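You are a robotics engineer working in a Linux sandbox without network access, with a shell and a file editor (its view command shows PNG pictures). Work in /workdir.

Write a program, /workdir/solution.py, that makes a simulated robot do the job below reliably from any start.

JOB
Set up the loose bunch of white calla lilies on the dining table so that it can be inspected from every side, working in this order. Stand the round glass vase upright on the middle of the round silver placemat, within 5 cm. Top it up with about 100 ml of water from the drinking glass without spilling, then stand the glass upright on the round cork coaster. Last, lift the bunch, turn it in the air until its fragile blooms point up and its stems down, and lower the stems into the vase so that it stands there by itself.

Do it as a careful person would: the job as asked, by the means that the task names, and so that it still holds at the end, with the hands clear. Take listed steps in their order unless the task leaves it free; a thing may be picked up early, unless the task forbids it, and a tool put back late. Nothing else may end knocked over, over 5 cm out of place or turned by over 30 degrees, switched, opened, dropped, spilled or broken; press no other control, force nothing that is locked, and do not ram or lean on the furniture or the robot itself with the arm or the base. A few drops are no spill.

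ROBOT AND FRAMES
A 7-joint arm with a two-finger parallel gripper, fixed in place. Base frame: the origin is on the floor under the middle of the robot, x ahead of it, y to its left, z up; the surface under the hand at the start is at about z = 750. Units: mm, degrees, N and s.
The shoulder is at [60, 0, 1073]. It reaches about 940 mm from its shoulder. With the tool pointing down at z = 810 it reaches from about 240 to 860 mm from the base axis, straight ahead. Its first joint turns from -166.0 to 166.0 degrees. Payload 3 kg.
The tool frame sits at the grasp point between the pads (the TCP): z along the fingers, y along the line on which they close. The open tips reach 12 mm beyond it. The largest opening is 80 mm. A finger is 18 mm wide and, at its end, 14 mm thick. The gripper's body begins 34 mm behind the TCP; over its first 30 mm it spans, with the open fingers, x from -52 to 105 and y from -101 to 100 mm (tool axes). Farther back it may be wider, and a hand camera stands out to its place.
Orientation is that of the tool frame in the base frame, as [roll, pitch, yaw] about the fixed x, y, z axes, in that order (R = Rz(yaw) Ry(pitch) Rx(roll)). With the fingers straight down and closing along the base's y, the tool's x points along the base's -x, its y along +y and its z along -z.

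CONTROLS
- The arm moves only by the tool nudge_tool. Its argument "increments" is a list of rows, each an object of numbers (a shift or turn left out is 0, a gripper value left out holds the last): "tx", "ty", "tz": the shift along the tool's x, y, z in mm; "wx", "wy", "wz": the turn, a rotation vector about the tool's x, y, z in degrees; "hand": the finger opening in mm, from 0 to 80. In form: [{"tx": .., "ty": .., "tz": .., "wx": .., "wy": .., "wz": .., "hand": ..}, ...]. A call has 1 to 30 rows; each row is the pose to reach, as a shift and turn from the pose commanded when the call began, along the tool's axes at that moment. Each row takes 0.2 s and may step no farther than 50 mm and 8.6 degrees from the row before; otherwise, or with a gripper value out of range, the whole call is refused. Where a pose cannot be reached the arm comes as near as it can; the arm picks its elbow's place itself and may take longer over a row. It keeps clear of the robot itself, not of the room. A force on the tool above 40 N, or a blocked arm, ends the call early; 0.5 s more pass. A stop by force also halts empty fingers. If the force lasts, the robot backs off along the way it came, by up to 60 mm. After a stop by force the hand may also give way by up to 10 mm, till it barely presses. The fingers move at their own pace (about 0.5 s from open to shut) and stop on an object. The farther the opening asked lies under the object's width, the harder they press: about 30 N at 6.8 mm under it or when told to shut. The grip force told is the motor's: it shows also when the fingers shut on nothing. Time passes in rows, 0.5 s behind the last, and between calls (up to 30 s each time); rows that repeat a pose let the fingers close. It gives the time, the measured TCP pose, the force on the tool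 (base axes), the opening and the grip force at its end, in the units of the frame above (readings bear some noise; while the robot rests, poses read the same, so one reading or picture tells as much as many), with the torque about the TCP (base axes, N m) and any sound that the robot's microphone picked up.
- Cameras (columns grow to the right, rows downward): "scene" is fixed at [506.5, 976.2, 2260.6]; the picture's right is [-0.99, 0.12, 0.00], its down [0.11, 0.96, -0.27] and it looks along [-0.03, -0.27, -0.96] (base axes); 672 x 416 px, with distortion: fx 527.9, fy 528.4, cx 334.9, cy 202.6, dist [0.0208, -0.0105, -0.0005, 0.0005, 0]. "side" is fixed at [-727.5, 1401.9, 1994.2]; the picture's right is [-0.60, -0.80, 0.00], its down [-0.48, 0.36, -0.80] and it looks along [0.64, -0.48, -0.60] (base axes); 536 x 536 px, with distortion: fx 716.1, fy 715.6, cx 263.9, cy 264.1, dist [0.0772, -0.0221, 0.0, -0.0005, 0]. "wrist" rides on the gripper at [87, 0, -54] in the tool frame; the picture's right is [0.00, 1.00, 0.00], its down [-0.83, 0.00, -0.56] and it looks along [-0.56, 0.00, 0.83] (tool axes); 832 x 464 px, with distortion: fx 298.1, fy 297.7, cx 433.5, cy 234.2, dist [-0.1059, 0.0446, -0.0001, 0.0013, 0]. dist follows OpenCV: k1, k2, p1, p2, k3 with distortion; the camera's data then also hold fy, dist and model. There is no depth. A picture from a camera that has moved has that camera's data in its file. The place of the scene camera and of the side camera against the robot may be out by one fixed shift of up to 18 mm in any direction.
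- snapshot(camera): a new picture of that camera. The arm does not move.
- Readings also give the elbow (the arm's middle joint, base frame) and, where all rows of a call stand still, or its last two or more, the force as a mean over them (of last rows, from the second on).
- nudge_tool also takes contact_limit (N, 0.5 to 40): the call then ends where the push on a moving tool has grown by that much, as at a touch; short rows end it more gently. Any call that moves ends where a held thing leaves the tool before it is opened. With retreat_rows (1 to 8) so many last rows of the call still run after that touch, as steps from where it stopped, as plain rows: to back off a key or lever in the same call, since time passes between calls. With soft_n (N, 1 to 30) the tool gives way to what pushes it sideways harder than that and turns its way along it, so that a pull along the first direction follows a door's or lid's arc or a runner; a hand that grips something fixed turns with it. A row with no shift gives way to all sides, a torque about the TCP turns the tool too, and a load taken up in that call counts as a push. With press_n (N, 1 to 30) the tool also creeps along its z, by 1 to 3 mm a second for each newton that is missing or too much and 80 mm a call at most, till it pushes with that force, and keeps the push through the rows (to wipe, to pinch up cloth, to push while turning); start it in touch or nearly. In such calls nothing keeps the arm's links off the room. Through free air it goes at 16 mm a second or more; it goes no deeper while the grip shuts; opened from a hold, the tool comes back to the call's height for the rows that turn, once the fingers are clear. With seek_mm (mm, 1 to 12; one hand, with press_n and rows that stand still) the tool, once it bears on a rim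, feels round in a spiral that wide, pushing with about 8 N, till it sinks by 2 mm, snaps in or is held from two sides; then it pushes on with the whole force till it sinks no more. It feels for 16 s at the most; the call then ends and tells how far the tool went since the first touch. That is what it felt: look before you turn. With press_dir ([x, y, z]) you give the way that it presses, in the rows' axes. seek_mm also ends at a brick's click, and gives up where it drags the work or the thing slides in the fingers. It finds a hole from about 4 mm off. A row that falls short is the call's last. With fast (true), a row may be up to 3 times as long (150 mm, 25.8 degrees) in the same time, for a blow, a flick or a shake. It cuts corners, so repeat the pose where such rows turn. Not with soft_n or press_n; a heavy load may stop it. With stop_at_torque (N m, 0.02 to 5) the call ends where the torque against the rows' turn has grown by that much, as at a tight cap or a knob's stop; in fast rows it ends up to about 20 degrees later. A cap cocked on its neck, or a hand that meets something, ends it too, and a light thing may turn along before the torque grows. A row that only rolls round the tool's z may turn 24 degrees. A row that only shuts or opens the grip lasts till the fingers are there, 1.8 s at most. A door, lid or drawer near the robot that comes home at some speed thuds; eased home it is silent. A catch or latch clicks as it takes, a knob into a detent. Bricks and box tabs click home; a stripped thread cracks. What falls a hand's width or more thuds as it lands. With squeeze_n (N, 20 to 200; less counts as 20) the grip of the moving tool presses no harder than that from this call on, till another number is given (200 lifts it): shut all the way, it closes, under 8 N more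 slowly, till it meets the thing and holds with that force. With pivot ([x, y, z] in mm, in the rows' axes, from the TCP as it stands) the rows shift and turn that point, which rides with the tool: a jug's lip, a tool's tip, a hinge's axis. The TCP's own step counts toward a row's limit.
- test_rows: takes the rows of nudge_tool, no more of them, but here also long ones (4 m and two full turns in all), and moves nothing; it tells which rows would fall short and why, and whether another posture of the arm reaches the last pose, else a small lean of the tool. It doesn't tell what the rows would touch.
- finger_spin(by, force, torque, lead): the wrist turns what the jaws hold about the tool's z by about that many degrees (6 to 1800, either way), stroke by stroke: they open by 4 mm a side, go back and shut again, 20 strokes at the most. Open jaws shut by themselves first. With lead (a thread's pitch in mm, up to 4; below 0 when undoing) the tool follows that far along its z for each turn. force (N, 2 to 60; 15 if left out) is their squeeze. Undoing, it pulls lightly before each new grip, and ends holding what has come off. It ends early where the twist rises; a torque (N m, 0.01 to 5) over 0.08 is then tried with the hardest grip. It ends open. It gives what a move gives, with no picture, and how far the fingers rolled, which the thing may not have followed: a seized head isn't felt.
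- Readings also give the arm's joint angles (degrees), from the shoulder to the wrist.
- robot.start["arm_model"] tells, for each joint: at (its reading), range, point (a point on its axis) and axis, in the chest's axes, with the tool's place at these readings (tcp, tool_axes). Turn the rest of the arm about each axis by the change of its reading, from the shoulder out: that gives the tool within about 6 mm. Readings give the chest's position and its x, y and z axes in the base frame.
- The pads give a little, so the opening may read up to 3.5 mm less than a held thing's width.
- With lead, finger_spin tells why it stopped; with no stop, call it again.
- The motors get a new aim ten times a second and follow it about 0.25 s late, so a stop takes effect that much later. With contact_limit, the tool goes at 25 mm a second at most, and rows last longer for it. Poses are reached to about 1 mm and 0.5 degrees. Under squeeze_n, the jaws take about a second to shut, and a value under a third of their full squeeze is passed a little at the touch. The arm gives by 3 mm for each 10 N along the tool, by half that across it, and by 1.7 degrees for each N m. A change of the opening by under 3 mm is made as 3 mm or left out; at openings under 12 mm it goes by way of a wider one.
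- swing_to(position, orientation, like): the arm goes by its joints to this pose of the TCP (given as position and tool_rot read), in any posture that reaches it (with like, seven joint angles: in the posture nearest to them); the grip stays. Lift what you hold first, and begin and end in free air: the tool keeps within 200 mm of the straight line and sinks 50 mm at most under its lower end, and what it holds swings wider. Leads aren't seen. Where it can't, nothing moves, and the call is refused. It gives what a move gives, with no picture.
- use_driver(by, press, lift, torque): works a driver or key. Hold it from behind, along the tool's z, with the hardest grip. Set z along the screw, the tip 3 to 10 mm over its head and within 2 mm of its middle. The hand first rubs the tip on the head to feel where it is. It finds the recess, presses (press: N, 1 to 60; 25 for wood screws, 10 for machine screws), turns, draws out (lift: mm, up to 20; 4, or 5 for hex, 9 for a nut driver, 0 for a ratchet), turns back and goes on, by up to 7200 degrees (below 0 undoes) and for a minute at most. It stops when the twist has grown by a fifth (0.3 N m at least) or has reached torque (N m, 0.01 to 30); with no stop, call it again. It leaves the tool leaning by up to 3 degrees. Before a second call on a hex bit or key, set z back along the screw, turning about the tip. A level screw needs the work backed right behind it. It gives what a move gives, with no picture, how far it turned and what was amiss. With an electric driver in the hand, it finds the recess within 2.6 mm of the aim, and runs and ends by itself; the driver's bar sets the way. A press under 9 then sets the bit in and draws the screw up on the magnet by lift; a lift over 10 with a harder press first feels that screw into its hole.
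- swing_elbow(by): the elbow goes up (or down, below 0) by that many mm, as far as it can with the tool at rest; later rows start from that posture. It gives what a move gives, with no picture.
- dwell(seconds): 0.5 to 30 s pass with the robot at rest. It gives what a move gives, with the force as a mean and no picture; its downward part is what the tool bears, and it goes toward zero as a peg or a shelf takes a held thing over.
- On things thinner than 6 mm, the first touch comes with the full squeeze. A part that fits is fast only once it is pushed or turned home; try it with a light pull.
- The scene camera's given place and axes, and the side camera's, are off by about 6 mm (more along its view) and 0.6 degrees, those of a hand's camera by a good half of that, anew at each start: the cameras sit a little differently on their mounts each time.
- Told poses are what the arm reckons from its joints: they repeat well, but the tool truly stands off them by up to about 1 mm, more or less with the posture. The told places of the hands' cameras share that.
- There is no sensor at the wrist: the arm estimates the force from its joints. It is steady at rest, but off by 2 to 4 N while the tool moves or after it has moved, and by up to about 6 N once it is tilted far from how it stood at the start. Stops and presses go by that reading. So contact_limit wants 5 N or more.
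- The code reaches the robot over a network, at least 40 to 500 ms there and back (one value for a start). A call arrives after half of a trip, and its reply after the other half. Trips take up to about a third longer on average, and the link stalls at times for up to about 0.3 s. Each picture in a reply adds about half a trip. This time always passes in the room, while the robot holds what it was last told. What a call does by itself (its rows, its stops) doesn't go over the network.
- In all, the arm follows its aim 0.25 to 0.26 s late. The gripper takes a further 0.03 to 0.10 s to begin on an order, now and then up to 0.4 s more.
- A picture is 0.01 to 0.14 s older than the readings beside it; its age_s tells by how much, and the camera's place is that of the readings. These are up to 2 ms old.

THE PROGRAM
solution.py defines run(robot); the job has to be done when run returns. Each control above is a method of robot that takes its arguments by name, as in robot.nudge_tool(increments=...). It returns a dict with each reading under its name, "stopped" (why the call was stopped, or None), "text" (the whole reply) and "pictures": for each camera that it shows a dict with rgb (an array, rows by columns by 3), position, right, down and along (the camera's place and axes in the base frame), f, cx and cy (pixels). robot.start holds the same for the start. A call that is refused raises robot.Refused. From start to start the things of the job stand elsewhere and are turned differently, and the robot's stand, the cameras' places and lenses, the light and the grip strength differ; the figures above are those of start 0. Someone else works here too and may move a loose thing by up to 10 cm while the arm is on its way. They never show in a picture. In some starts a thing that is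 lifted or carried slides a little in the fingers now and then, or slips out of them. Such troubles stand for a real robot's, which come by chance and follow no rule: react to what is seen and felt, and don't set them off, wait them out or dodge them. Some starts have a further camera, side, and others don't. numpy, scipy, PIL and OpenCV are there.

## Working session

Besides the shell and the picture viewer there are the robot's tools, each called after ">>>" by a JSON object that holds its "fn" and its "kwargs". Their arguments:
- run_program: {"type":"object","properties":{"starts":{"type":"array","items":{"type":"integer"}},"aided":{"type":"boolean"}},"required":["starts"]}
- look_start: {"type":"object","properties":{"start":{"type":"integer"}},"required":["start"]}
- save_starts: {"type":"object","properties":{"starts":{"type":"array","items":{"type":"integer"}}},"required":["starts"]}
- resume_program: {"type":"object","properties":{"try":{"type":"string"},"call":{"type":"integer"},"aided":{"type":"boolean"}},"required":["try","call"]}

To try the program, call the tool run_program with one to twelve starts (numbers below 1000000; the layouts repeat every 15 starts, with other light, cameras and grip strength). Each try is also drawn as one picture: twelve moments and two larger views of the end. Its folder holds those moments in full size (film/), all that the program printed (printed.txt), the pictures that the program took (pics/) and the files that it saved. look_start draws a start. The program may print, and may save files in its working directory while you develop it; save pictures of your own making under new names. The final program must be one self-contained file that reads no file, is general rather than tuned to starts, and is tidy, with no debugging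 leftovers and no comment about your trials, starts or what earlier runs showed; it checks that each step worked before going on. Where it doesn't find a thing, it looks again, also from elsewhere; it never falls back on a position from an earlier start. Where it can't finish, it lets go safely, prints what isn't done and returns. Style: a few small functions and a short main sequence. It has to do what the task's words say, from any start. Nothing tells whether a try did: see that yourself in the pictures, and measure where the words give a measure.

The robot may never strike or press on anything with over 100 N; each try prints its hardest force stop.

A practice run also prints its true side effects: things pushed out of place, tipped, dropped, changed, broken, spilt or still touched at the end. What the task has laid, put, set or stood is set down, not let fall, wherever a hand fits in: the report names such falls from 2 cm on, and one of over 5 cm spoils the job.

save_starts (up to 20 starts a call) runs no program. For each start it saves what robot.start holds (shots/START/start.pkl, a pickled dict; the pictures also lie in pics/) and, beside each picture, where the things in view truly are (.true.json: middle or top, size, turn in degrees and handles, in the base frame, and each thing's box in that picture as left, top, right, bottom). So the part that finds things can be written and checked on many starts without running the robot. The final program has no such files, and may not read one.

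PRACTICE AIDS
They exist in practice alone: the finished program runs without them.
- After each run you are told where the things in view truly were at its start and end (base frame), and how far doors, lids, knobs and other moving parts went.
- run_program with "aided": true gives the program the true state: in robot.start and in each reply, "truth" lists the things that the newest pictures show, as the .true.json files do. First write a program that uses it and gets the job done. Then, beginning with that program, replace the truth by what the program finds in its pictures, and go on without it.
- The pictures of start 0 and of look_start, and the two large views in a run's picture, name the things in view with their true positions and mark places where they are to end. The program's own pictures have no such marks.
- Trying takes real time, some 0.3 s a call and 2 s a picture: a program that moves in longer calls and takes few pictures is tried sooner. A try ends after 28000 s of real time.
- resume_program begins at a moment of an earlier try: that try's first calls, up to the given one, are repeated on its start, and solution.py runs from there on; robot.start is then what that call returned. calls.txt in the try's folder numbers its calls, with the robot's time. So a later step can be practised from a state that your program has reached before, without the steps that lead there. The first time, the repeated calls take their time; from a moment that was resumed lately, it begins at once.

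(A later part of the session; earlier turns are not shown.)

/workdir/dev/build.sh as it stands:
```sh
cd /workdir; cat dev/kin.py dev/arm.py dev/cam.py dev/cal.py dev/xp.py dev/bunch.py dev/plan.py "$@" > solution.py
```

```bash
cd /workdir && ls src dev runs && cat build.sh && cat src/a_geometry.py src/b_things.py src/c_view.py
```

```text
dev:
D2.npy
D3.npy
arm.py
b1.py
b2.py
b3.py
b4.py
b5.py
b6.py
b7.py
b8.py
b9.py
base.py
body.py
build.sh
bunch.npz
bunch.py
bunch2.npz
cal.py
cam.py
cams.pkl
common.py
crop.py
crops.png
data.py
e1.py
e10.py
e11.py
e12.py
e13.py
e14.py
e15.py
e2.py
e3.py
e4.py
e5.py
e6.py
e7.py
e8.py
e9.py
f1.py
f2.py
f3.py
f4.py
fake.py
fl.pkl
g1.py
g2.py
g3.py
g4.py
g5.py
g6.py
g7.py
g8.py
glass.py
gr.pkl
h1.py
ih.py
kin.py
l1.py
list.py
m.png
m2.png
m_scene.png
m_side.png
m_wrist.png
model.pkl
mont.py
o1.py
o2.py
o3.py
ov.png
ov.py
p1.py
p2.py
p3.py
p4.py
plan.py
q1.py
q2.py
r1.py
r2.py
ring.py
s0.py
s1.py
s2.py
s3.py
s4.py
s5.py
s6.py
t.py
v1.py
v2.py
v3.py
v4.py
v5.py
w1.py
w2.py
w3.py
x1.py
x2.py
xp.py

runs:
002_start0
003_start12
003_start14
004_start12
004_start5
005_start8
006_start12
007_start5
008_start12
009_start8
010_start7
011_start7
012_start5
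013_start5
014_start1
015_start1
016_start1
017_start5
018_start1
019_start1
020_start1
021_start0
021_start12
021_start14
021_start5
022_start0
023_start0
024_start0
025_start0
026_start0
027_start0
028_start0
029_start1
029_start10
029_start12
029_start13
029_start14
029_start2
030_start12

src:
a_geometry.py
b_things.py
c_view.py
e_arm.py
f_room.py
g_look.py
h_steps.py
z_aided.py
cd /workdir; cat src/[a-y]_*.py "$@" > solution.py
"""Stand the vase on the mat, pour 100 ml into it, put the glass on the coaster, set the lilies in the vase.

Lengths are in mm and angles in degrees. A pose is a 4 x 4 matrix in the base frame; the pose of a
thing lies in the middle of its foot. Most functions take whole arrays of poses, postures or points.
"""
import warnings
from functools import cache

import cv2
import numpy as np
from scipy import ndimage
from scipy.spatial.transform import Rotation

TABLE = 750.
POUR_ML = 100.
UP = np.array([0., 0., 1.])
norm, inv = np.linalg.norm, np.linalg.inv


class Trouble(Exception):
    """A step did not go as planned."""


# ---------------------------------------------------------------- geometry

def unit(v):
    return v / (norm(v, axis=-1, keepdims=True) + 1e-9)


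def heading(az):
    a = np.radians(az)
    return np.stack([np.cos(a), np.sin(a), 0 * a], -1)


def bearing(v):
    return np.degrees(np.arctan2(v[..., 1], v[..., 0]))


def spin(axis, angle):
    """The turn about x, y or z (axis 0, 1 or 2)."""
    c, s = np.cos(np.radians(angle)), np.sin(np.radians(angle))
    i, j = (axis + 1) % 3, (axis + 2) % 3
    R = np.zeros(np.shape(angle) + (3, 3))
    R[..., axis, axis], R[..., i, i], R[..., j, j], R[..., j, i], R[..., i, j] = 1, c, c, s, -s
    return R


def turn(vector):
    return Rotation.from_rotvec(vector, degrees=True).as_matrix()


def turn_of(R):
    return Rotation.from_matrix(R).as_rotvec(degrees=True)


def tool_axes(az, dip, roll=0.):
    """Fingers along az and dip degrees below level; with no roll the camera is on top."""
    return spin(2, az) @ spin(1, 90 + dip) @ spin(2, 180 + roll)


def frame(position, axes=np.eye(3)):
    T = np.zeros(np.broadcast_shapes(np.shape(position)[:-1], axes.shape[:-2]) + (4, 4))
    T[..., :3, :3], T[..., :3, 3], T[..., 3, 3] = axes, position, 1
    return T


def spot(T):
    return T[..., :3, 3]


def raised(T, height):
    return frame(UP * height) @ T


def apart(A, B):
    """How far two poses are apart, seen from above."""
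    return norm((spot(A) - spot(B))[..., :2], axis=-1)


def placed(T, points):
    return points @ np.swapaxes(T[..., :3, :3], -1, -2) + T[..., None, :3, 3]


def between(a, b, n):
    return a + np.linspace(0, 1, n).reshape((n,) + (1,) * np.ndim(a)) * (b - a)


def leg(A, B, step, eased=False):
    """Poses from A on to B, about step mm or step / 4 degrees apart."""
    shift, twist = spot(B) - spot(A), turn_of(B[:3, :3] @ A[:3, :3].T)
    n = int(min(30, 1 + max(norm(shift), 4 * norm(twist)) / step))
    t = np.arange(1, n + 1)[:, None] / n
    t = t * t * (3 - 2 * t) if eased else t
    return frame(spot(A) + t * shift, turn(t * twist) @ A[:3, :3])


def path_along(way, step=40):
    return np.concatenate([[way[0]]] + [leg(A, B, step) for A, B in zip(way, way[1:])])


def grid(centre, reach, step):
    axes = [c + s * np.arange(-round(r / s), round(r / s) + 1) for c, r, s in np.broadcast(centre, reach, step)]
    return np.stack(np.meshgrid(*axes, indexing='ij'), -1).reshape(-1, len(axes))


def box(x, y, z, step=17.):
    """Points on the faces of a box."""
    axes = [np.linspace(a, b, 1 + int(np.ceil((b - a) / step))) for a, b in (x, y, z)]
    points = np.stack(np.meshgrid(*axes, indexing='ij'), -1)
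    outer = np.ones(points.shape[:3], bool)
    outer[1:-1, 1:-1, 1:-1] = False
    return points[outer]


def ring(radius, height, n=60):
    """Points of a level circle about the origin."""
    return np.asarray(radius)[..., None, None] * heading(np.arange(n) * 360 / n) + np.asarray(height)[..., None, None] * UP


def to_post(points, foot, radius, height):
    """Distance from points to an upright cylinder."""
    d = points - foot
    return np.hypot(np.maximum(np.hypot(d[..., 0], d[..., 1]) - radius, 0), np.maximum(d[..., 2] - height, 0))


# ---------------------------------------------------------------- the arm's shape and joints

SHOULDER = np.array([60., 0., 1073.])
MAST = np.array([-160., 170., TABLE])
UPPER_ARM, FOREARM, WRIST = np.array([[82.5, 0, 316], [-82.5, 0, 384], [-88, 0, 207]])
LOWEST, HIGHEST = np.array([[-164., -99, -164, 6, -164, -33, -209], [164, 99, 164, 174, 164, 179, 119]])
JOINT_AXES = [2, 1, 2, 1, 2, 1, 2]
EYE = frame([86.4, 0, -53.1], np.array([[0, 1, 0], [-0.8265, 0, -0.563], [-0.563, 0, 0.8265]]).T)

# Balls (x, y, z, radius) that cover the upper arm, the forearm and the wrist, each in its link's frame.
BALLS = [np.array(balls, float) for balls in (
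    [[-82.5, 0, -z, 62] for z in (0, 70, 140)] + [[0, y, 0, 58] for y in (-60, 0, 60)],
    [[0, 0, -z, 60] for z in (340, 280, 220)] + [[0, y, -z, 42] for y, z in ((50, 180), (70, 140), (85, 100), (90, 60))]
    + [[0, y, 0, 52] for y in (0, 40, 82)],
    [[-88, 0, z, 48] for z in (-45, -10, 25, 60)] + [[-45, 0, 0, 45]])]
RADII = np.concatenate(BALLS)[:, 3]
HAND = np.vstack([
    box((-17, 17), (-101, 101), (-34.1, -34)), box((-27, 27), (-101, 101), (-100, -99.9), 27),
    box((-22, 22), (-101, 101), (-67.1, -67), 44), box((-52, -22), (-17, 17), (-82, -46), 36),
    box((78, 110), (-13, 13), (-86, -52), 34), box((-32, 32), (-95, 105), (-145, -110), 66),
    ring(46, -110, 12), ring(46, -150, 12)])


def fingers(gap):
    finger = np.vstack([box((-9, 9), (0, 14), (-7, 12), 19), box((-10, 10), (11, 26), (-34, -14), 20)]) + [0, gap / 2, 0]
    return np.vstack([finger, finger * [1, -1, 1]])


def links(q):
    """The axes of the seven links, and the places of elbow, wrist and TCP."""
    axes = [spin(2, q[..., 0])]
    for i in range(1, 7):
        axes.append(axes[-1] @ spin(JOINT_AXES[i], q[..., i]))
    elbow = SHOULDER + axes[2] @ UPPER_ARM
    wrist = elbow + axes[3] @ FOREARM
    return axes, elbow, wrist, wrist + axes[5] @ WRIST


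def tool_pose(q):
    axes, _, _, tcp = links(q)
    return frame(tcp, axes[6])


def arm_balls(q):
    axes, elbow, wrist, _ = links(q)
    frames = frame(elbow, axes[2]), frame(wrist, axes[4]), frame(wrist, axes[5])
    return np.concatenate([placed(T, balls[:, :3]) for T, balls in zip(frames, BALLS)], -2)


def postures(T, step=6.):
    """All postures that reach a pose, for every step degrees of the last joint."""
    q7 = np.arange(LOWEST[6], HIGHEST[6], step)
    R6 = T[:3, :3] @ spin(2, -q7)
    v = spot(T) - R6 @ WRIST - SHOULDER
    a, b = norm(UPPER_ARM), norm(FOREARM)
    offset = np.arctan2(UPPER_ARM[0], UPPER_ARM[2]) - np.arctan2(FOREARM[0], FOREARM[2])
    q4 = np.degrees(np.arccos(((v * v).sum(1) - a * a - b * b) / (2 * a * b)) + offset)
    v4, v6 = spin(1, -q4) @ UPPER_ARM + FOREARM, np.einsum('nji,nj->ni', R6, v)
    side = np.degrees(np.arcsin(-v6[:, 1] / v4[:, 0]))
    found = []
    for q5 in (side, 180 - side):
        q6 = np.degrees(np.arctan2(v4[:, 0] * np.cos(np.radians(q5)), v4[:, 2]) - np.arctan2(v6[:, 0], v6[:, 2]))
        R3 = R6 @ spin(1, -q6) @ spin(2, -q5) @ spin(1, -q4)
        for s in (1, -1):
            q1, q3 = bearing(s * R3[:, :, 2]), bearing(s * R3[:, 2] * [-1, 1, 1])
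            found.append(np.c_[q1, s * np.degrees(np.arccos(R3[:, 2, 2])), q3, q4, q5, q6, q7])
    q = (np.vstack(found) - LOWEST) % 360 + LOWEST
    return q[((q > LOWEST) & (q < HIGHEST)).all(1)]


def track(q, path):
    """The postures that the arm takes along a path when it begins in q, and its worst miss."""
    taken, worst = [], 0
    for T in path:
        for last in (False, False, False, True):
            axes, elbow, wrist, tcp = links(q)
            D = T[:3, :3] @ np.swapaxes(axes[6], -1, -2)
            miss = np.concatenate([(spot(T) - tcp) / 300, (D - np.swapaxes(D, -1, -2))[..., [2, 0, 1], [1, 2, 0]] / 2], -1)
            if not last:
                joints = np.stack([R[..., k] for R, k in zip(axes, JOINT_AXES)], -2)
                levers = np.stack([tcp - p for p in [SHOULDER] * 3 + [elbow, wrist, wrist, tcp]], -2)
                J = np.concatenate([np.cross(joints, levers) / 300, joints], -1)
                dq = np.degrees(J @ np.linalg.solve(np.swapaxes(J, -1, -2) @ J + 3e-4 * np.eye(6), miss[..., None]))[..., 0]
                q = np.clip(q + dq / np.maximum(1, np.abs(dq).max(-1, keepdims=True) / 12), LOWEST, HIGHEST)
        taken.append(q)
        worst = np.maximum(worst, 300 * norm(miss, axis=-1))
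    return np.stack(taken, -2), worst


# ---------------------------------------------------------------- the shapes of the things

MAT_RADIUS, MAT_TOP = 193., 2.
COASTER_RADIUS, COASTER_TOP = 50., 6.
VASE_RADIUS, VASE_MIDDLE, VASE_TOP, VASE_FLOOR, VASE_RIM = 76., 55., 109., 7., 51.
GLASS_RADIUS, GLASS_TOP, GLASS_FLOOR = 36., 110., 8.


def glass_bore(height):
    return 29.6 + 0.041 * height


def water_up_to(level):
    """The ml that the upright glass holds up to this height."""
    return np.pi * glass_bore((level + GLASS_FLOOR) / 2) ** 2 * (level - GLASS_FLOOR) / 1000


def tilt_that_keeps(ml):
    """The tilt at which so much water stays in the glass."""
    cells = grid([0, 0, 54.5], [35, 35, 55], 1)
    cells = cells[(norm(cells[:, :2], axis=1) < glass_bore(cells[:, 2])) & (cells[:, 2] > GLASS_FLOOR) & (cells[:, 2] < GLASS_TOP)]
    drains_at = np.degrees(np.arctan2(GLASS_TOP - cells[:, 2], glass_bore(GLASS_TOP) - cells[:, 0]))
    return np.quantile(drains_at, np.clip(1 - 1000 * ml / len(cells), 0, 1))


# The tied bunch, standing on its stems. For each flower: three points of the stem, then six of the bloom's rim.
FLOWERS = np.array([
    [13, -6, 62, 35, -15, 106, 70, -32, 127, 179, -42, 211, 127, -87, 221, 134, -123, 184, 159, -118, 141, 196, -75, 153, 165, -42, 172],
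    [13, 2, 62, 42, 2, 110, 95, 5, 159, 134, 45, 258, 91, 10, 251, 136, -27, 252, 125, -20, 219, 198, 0, 269, 182, 37, 278],
    [10, 10, 62, 29, 26, 106, 56, 54, 144, 41, 100, 243, 6, 101, 205, 40, 126, 210, 97, 104, 189, 110, 100, 223, 99, 122, 252],
    [-3, 14, 62, -14, 39, 112, -24, 66, 152, -54, 121, 264, -33, 149, 284, -19, 141, 231, -55, 119, 185, -118, 133, 222, -100, 137, 266],
    [-15, 8, 62, -34, 20, 105, -53, 29, 134, -105, 43, 260, -103, 55, 265, -144, 85, 245, -138, 67, 170, -222, 23, 189, -161, 1, 211],
    [-13, -3, 62, -33, 0, 108, -47, -3, 149, -42, -40, 251, -8, -5, 270, -41, 11, 227, -75, 8, 240, -101, 1, 249, -98, -44, 241],
    [-4, -12, 62, -19, -17, 100, -26, -28, 118, 7, -85, 228, -84, -64, 181, -121, -82, 155, -107, -119, 129, -67, -150, 143, -20, -145, 166],
    [8, -10, 62, 25, -16, 108, 46, -27, 160, 93, 14, 228, 70, -15, 250, 63, -49, 277, 80, -82, 238, 148, -74, 226, 166, -57, 218],
    [3, -4, 62, 7, -8, 110, 22, -20, 165, -15, -9, 262, 1, -35, 230, 38, -43, 220, 57, -14, 227, 57, -8, 249, 34, 24, 247],
    [3, 6, 62, 16, 15, 110, 25, 29, 168, 1, -23, 234, 90, 38, 308, 61, 91, 305, 60, 73, 257, -7, 71, 265, -25, 57, 275],
], float).reshape(10, 9, 3)
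STEM_RADIUS = 6.5


def stem_points(n):
    tie, bend, top = FLOWERS[:, 0], FLOWERS[:, 1], FLOWERS[:, 2]
    below = between(tie * [-1.6, -1.6, 0.1], tie * [0.7, 0.7, 0.8], n)
    return np.concatenate([below, between(tie, bend, n), between(bend, top, n)]).reshape(-1, 3)


def bloom_points(along, across, n):
    """Points so far along the blooms (0 at the stem, 1 at the rim) and so far out from their middles."""
    base, rim = FLOWERS[:, 2:3], FLOWERS[:, 3:]
    middle = rim.mean(1, keepdims=True)
    rim = between(rim, np.roll(rim, 1, 1), n + 1)[:-1]
    points = [base + t * (middle - base) + s * (0.1 + 0.9 * t ** 1.25) * (rim - middle) for t in along for s in across]
    return np.reshape(points, (-1, 3))


class Field:
    """The distance to a cloud of points, looked up in a grid."""

    def __init__(self, points, cell=3., border=90.):
        self.cell, self.corner = cell, points.min(0) - border
        index = np.rint((points - self.corner) / cell).astype(int)
        free = np.ones(index.max(0) + int(border / cell), bool)
        free[tuple(index.T)] = False
        self.table = cell * ndimage.distance_transform_edt(free).astype(np.float32)

    def __call__(self, points):
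        index = np.rint((points - self.corner) / self.cell).astype(int)
        near = np.clip(index, 0, np.array(self.table.shape) - 1)
        return self.table[near[..., 0], near[..., 1], near[..., 2]] + self.cell * np.abs(index - near).max(-1)


TO_BLOOMS = Field(bloom_points(np.linspace(0, 1, 45), np.linspace(0, 1, 12), 25))
TO_STEMS = Field(stem_points(25))
OUTLINES = {
    'vase': np.vstack([ring(r, h, 16) for r, h in ((40, 0), (VASE_RADIUS, VASE_MIDDLE), (54, VASE_TOP))]),
    'glass': np.vstack([ring(r, h, 10) for r, h in ((32, 0), (34, 55), (GLASS_RADIUS, GLASS_TOP))]),
    'bunch': np.vstack([stem_points(2), bloom_points([0.5, 1], [1], 1)])}


def to_thing(name, pose, points):
    """Distance from points to a thing."""
    if name == 'bunch':
        local = (points - spot(pose)) @ pose[:3, :3]
        return np.minimum(TO_BLOOMS(local), TO_STEMS(local) - STEM_RADIUS)
    if name == 'vase':
        local = points - spot(pose)
        return np.maximum(norm(local - UP * VASE_MIDDLE, axis=-1) - VASE_RADIUS, local[..., 2] - VASE_TOP)
    return to_post(points, spot(pose), GLASS_RADIUS, GLASS_TOP)


# ---------------------------------------------------------------- pictures

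def sample(image, uv):
    """The image's values at these pixels; zero outside of it."""
    flat = np.asarray(uv, np.float32).reshape(-1, 2)
    rows = np.vstack([flat, np.zeros((-len(flat) % 1024, 2), np.float32)]).reshape(-1, 1024, 2)
    values = cv2.remap(image, rows, None, cv2.INTER_LINEAR, borderValue=0)
    return values.reshape((-1,) + image.shape[2:])[:len(flat)].reshape(uv.shape[:-1] + image.shape[2:])


def blurred(image, sigma):
    return cv2.GaussianBlur(image.astype(np.float32), (0, 0), sigma)


def best_fit(score, centre, reach, step, rounds=3):
    """Searches ever finer grids; gives the best parameters and their score."""
    step = np.asarray(step, float)
    for _ in range(rounds):
        candidates = grid(centre, reach, step)
        scores = np.concatenate([score(candidates[k:k + 4000]) for k in range(0, len(candidates), 4000)])
        centre, reach, step = candidates[scores.argmax()], step, step / 3
    return centre, scores.max()


class View:
    """A picture with its camera."""

    def __init__(self, picture, mount=(0, 0, 0)):
        self.rgb = np.asarray(picture['rgb'])
        self.pose = frame(picture['position'], np.array([picture['right'], picture['down'], picture['along']]).T) @ frame(mount)
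        self.focus = np.array([picture['f'], picture.get('fy', picture['f'])])
        self.centre = np.array([picture['cx'], picture['cy']])
        self.dist = picture.get('dist', np.zeros(5))

    def project(self, points):
        c = (points - spot(self.pose)) @ self.pose[:3, :3]
        xy = c[..., :2] / np.maximum(c[..., 2:], 1)
        k1, k2, p1, p2, k3 = self.dist
        r2 = (xy * xy).sum(-1, keepdims=True)
        bent = xy * (1 + r2 * (k1 + r2 * (k2 + r2 * k3)) + 2 * (xy @ [p2, p1])[..., None]) + r2 * [p2, p1]
        return np.where((c[..., 2:] > 1) & (r2 < 4), self.centre + self.focus * bent, -1e4)

    @cache
    def edges(self, blur):
        """How clearly an edge runs through each pixel, as a vector at twice the edge's angle."""
        light = blurred(np.sqrt(self.rgb + 8.), 0.8)
        gx, gy = cv2.Sobel(light, -1, 1, 0), cv2.Sobel(light, -1, 0, 1)
        xx, yy, xy = (gx * gx).sum(2), (gy * gy).sum(2), (gx * gy).sum(2)
        return blurred(np.dstack([yy - xx, -2 * xy]) / (xx + yy + 6 * np.percentile(xx + yy, 30))[..., None], blur)

    def along_edges(self, loops, blur):
        """At each point of closed curves: up to 1 where an edge runs along the curve, down to -1 where it runs across."""
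        uv = self.project(loops)
        du, dv = np.moveaxis(np.roll(uv, 1, -2) - np.roll(uv, -1, -2), -1, 0)
        edge = sample(self.edges(blur), uv)
        return (edge[..., 0] * (du * du - dv * dv) + edge[..., 1] * 2 * du * dv) / (du * du + dv * dv + 1e-9)


def mount_error(picture):
    """How far the wrist camera sits off its told place, judged by the edges of the open pads."""
    view = View(picture)
    view.pose = EYE
    t = np.linspace(0.08, 0.92, 12)[:, None]
    edges = np.vstack([[8.8, 49, -5.6] + t * [0, 0, 15], [8.8, 48.2, -5.6] + t * [-17, 0, 0]])
    edges = np.vstack([edges, edges * [1, -1, 1]])
    outward = np.sign(edges[:, 1:2]) * [0, 1, 0]
    light = np.sqrt(blurred(view.rgb.mean(2), 1))

    def contrast(errors, width):
        points = edges - (errors @ EYE[:3, :3].T)[:, None]
        outside, inside = (sample(light, view.project(points + w * outward)) for w in (width, -width))
        return np.minimum(outside - inside, 6).mean(1)

    rough, _ = best_fit(lambda errors: contrast(errors, 1.5), [0, 0, 0], [12, 14, 22], [1, 1, 2], 1)
    return best_fit(lambda errors: contrast(errors, 0.6), rough, [1.5, 2.4, 4], [0.3, 0.3, 0.5], 2)[0]
```

```bash
cd /workdir && cat src/e_arm.py src/f_room.py src/g_look.py
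```

```text
# ---------------------------------------------------------------- the robot

class Arm:
    """The robot's controls, in terms of poses."""

    def __init__(self, robot):
        self.robot, self.state = robot, robot.start
        self.mount_errors = []
        self.way_back = []

    @property
    def pose(self):
        return frame(self.state['position'], Rotation.from_euler('xyz', self.state['tool_rot'], degrees=True).as_matrix())

    @property
    def joints(self):
        return np.array(self.state['joint angles'], float)

    @property
    def gap(self):
        return self.state['finger_gap']

    def call(self, control, **arguments):
        try:
            self.state = getattr(self.robot, control)(**arguments)
        except self.robot.Refused as refusal:
            raise Trouble(f'{control} was refused: {refusal}')

    def follow(self, path, **options):
        """Runs through the poses; tells why it was stopped, if it was."""
        for first in range(0, len(path), 30):
            rows = [np.r_[spot(T), turn_of(T[:3, :3])].tolist() for T in inv(self.pose) @ np.array(path[first:first + 30])]
            self.call('nudge_tool', increments=[dict(zip(('tx', 'ty', 'tz', 'wx', 'wy', 'wz'), row)) for row in rows], **options)
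            if self.state['stopped']:
                return self.state['stopped']

    def move(self, *way, step=20, **options):
        for goal in way:
            stopped = self.follow(leg(self.pose, goal, step, eased=True), **options)
            if stopped or norm(spot(self.pose) - spot(goal)) > 8:
                raise Trouble(stopped or 'the hand fell short')

    def lower_to(self, goal):
        """Goes down gently, until the goal or a touch."""
        self.follow(leg(self.pose, goal, 2), contact_limit=7)

    def grip(self, gap):
        if abs(gap - self.gap) > 1.5:
            self.call('nudge_tool', increments=[{'hand': float(gap)}] * 3)

    def swing(self, *stops):
        """Goes straight through the joint angles, in parts short enough to be foreseeable."""
        legs = zip([self.joints, *stops], stops)
        for part in np.vstack([between(a, b, 2 + int(np.abs(b - a).max() / 45))[1:] for a, b in legs]):
            T = tool_pose(part)
            angles = Rotation.from_matrix(T[:3, :3]).as_euler('xyz', degrees=True)
            self.call('swing_to', position=spot(T).tolist(), orientation=angles.tolist(), like=part.tolist())
            if self.state['stopped']:
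                raise Trouble(self.state['stopped'])

    def look(self, camera='wrist'):
        picture = self.robot.snapshot(camera=camera)['pictures'][camera]
        if camera != 'wrist':
            return View(picture)
        if self.gap > 79 and len(self.mount_errors) < 5:
            self.mount_errors.append(mount_error(picture))
        return View(picture, np.median(self.mount_errors, 0))


# ---------------------------------------------------------------- free space

def together(*clearances):
    """A little under the least of several clearances, so that each of them counts."""
    return sum(np.maximum(c, 0.01) ** -2 for c in clearances) ** -0.5


class Room:
    """Where the things are, and how much room a movement has among them."""

    def __init__(self, ahead, things=(), clutter=()):
        self.ahead, self.things, self.clutter = unit(ahead * [1, 1, 0]), dict(things), list(clutter)

    def __getitem__(self, name):
        return self.things[name]

    def but(self, **things):
        """The room with things at other poses, or with None gone."""
        return Room(self.ahead, {**self.things, **things}, self.clutter)

    def free(self, points, radii=0., spare=()):
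        """The room round balls at these points. Clutter, whose shape is a guess, never quite bars the way."""
        distances = [to_post(points, MAST, 30, 2000), 360 + (points - SHOULDER) @ self.ahead]
        distances += [to_thing(name, pose, points) for name, pose in self.things.items()
                      if name in OUTLINES and name not in spare and pose is not None]
        if 'bunch' not in self.things:
            distances.append(points[..., 2] - TABLE - 310)
        room = np.min(distances, 0) - radii
        for to_clutter in self.clutter:
            guess = to_clutter(points) - radii
            room = np.minimum(room, np.maximum(guess, 10 * np.exp(np.minimum(guess - 10, 0) / 30)))
        return room

    def for_arm(self, q):
        """In each posture, the arm's room to things, to the table, to itself and to its joints' ends."""
        balls = arm_balls(q)
        return np.array([self.free(balls, RADII).min(-1), (balls[..., 2] - TABLE - RADII).min(-1),
                         (to_post(balls[..., 9:, :], SHOULDER, 105, 80) - RADII[9:]).min(-1),
                         4 * np.minimum(q - LOWEST, HIGHEST - q).min(-1)])

    def for_hand(self, poses, shape, spare=()):
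        points = placed(poses, shape)
        return np.minimum(self.free(points, spare=spare), to_post(points, SHOULDER, 105, 80)).min(-1)

    def in_the_air(self, q):
        poses, shape = tool_pose(q), np.vstack([HAND, fingers(80)])
        return np.min([*self.for_arm(q), self.for_hand(poses, shape), placed(poses, shape)[..., 2].min(-1) - TABLE], 0)

    def rate(self, starts, way, spare=(), load=None):
        """For each starting posture, the clearance along a way of the tool, and the posture at its end.

        The hand may come near the things in spare; load is the name of what it holds and its grip on that.
        """
        path, shape = path_along(way), np.vstack([HAND, fingers(50)])
        if load:
            name, grip = load
            shape, spare = np.vstack([shape, placed(inv(grip), OUTLINES[name])]), (*spare, name)
        clearances = [self.for_hand(path, shape, spare).min()]
        if clearances[0] <= 0 or not len(starts):
            return np.zeros(len(starts)), starts
        q, miss = track(starts, path)
        clearances += list((self.but(**{name: None}) if load else self).for_arm(q).min(-1))
        if load:
            balls = placed(grip @ inv(path), arm_balls(q))
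            clearances.append((to_thing(name, np.eye(4), balls) - RADII).min((1, 2)))
        return np.where(miss < 3, together(*clearances), 0), q[:, -1]


def route(room, start, goal):
    """Postures by which the arm gets to the goal through free air, the higher the less room there is; or None."""
    def high(q, share):
        return q + share * np.array([0, -10 - q[1], 0, 90 - q[3], 0, 0, 0])

    needed = min(35, room.in_the_air(np.array([start, goal])).min() - 4)
    shares = (0.3, 0.6, 1)
    for detour in [[], *([high((start + goal) / 2, s)] for s in shares), *([high(start, s), high(goal, s)] for s in shares)]:
        stops = [start, *detour, goal]
        if room.in_the_air(np.vstack([between(a, b, 25) for a, b in zip(stops, stops[1:])])).min() > needed:
            return stops[1:]


def travel(arm, room, options):
    """Takes the arm to the best of the options (clearance, posture, plan) that it can get to; gives the plan."""
    def merit(option):
        return np.log(min(option[0], 40)) - np.abs(option[1] - arm.joints).max() / 900

    for _, q, plan in sorted((option for option in options if option[0] > 2.5), key=merit, reverse=True)[:30]:
        stops = route(room, arm.joints, q)
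        if stops:
            arm.swing(*stops)
            return plan
    raise Trouble('there is no clear way')


def ways_in(room, name, way_out, most=6):
    """The best postures for a grip on a thing: their clearances, the postures at the grip and those above."""
    starts = postures(way_out[0], 3)
    clearances, above = room.rate(starts, way_out, spare=[name])
    chosen = []
    for k in np.argsort(-clearances):
        if clearances[k] > 2.5 and len(chosen) < most and all(np.abs(starts[k] - starts[j]).max() > 20 for j in chosen):
            chosen.append(k)
    return clearances[chosen], starts[chosen], above[chosen]


def best_carry(room, starts, start, goal, load):
    """A low way for the load between two poses, wide or a little higher if the straight one has little room.

    Gives for each starting posture the clearance and the posture at the end, then the load's poses.
    """
    halfway = frame((spot(start) + spot(goal)) / 2, turn(turn_of(goal[:3, :3] @ start[:3, :3].T) / 2) @ start[:3, :3])
    aside = np.cross(UP, unit(spot(goal) - spot(start)))
    ways = [[start, goal]] + [[start, frame(aside * by) @ halfway, goal] for by in (-70, 70, -140, 140, -210, 210)]
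    best = None
    for way in map(np.array, ways + [[start, raised(start, 28), raised(goal, 28), goal]]):
        clearances, ends = room.rate(starts, way @ load[1], load=load)
        if best is None or clearances.max() > best[0].max() + 3:
            best = clearances, ends, way
        if best[0].max() > 10:
            break
    return best


def facing(pose, az):
    return frame(spot(pose), spin(2, az))


def outward(pose):
    """The pose turned away from the shoulder."""
    return facing(pose, bearing(spot(pose) - SHOULDER))


# ---------------------------------------------------------------- looking

def look_down_on(arm, room, targets, earlier=()):
    """Takes a wrist picture of these points from above, from another place than the earlier views."""
    rng = np.random.default_rng(len(earlier) + int(arm.state['time']))
    around = np.r_[bearing(targets.mean(0) - SHOULDER), 0, 0, 100, 0, 90, -40]
    q = np.vstack([arm.joints + rng.normal(size=(30000, 7)) * [25, 25, 10, 25, 25, 30, 50],
                   around + rng.normal(size=(60000, 7)) * [20, 35, 10, 35, 20, 35, 90]])
    q = q[((q > LOWEST + 10) & (q < HIGHEST - 10)).all(1)]
    eyes = tool_pose(q) @ EYE
    seen = (targets - spot(eyes)[:, None]) @ eyes[:, :3, :3]
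    x, y = np.moveaxis(seen[..., :2] / np.maximum(seen[..., 2:], 1), -1, 0)
    unseen = np.maximum(np.abs(x) - 0.9, 0) + np.maximum(np.abs(y + 0.2) - 0.25, 0)
    rays = spot(eyes)[:, None] - targets
    cost = (norm(rays, axis=-1) + 0.5 * norm(rays[..., :2], axis=-1) + 1000 * unseen).mean(1)
    cost += 0.7 * np.abs(q - arm.joints).max(1) + 4 * np.maximum(TABLE + 370 - spot(eyes)[:, 2], 0)
    for view in earlier:
        cost += 3 * np.maximum(170 - apart(eyes, view.pose), 0)
    best = np.argsort(cost)[:500]
    best = best[room.in_the_air(q[best]) > 40]
    if 'bunch' in room.things:
        sights = targets + between(0 * rays[best], rays[best], 12)
        cost[best] += 400 * (to_thing('bunch', room['bunch'], sights).min(0) < 40).mean(1)
    for k in best[np.argsort(cost[best])]:
        stops = route(room, arm.joints, q[k])
        if stops:
            arm.swing(*stops)
            return arm.look()
    raise Trouble('there is no place to look from')
```

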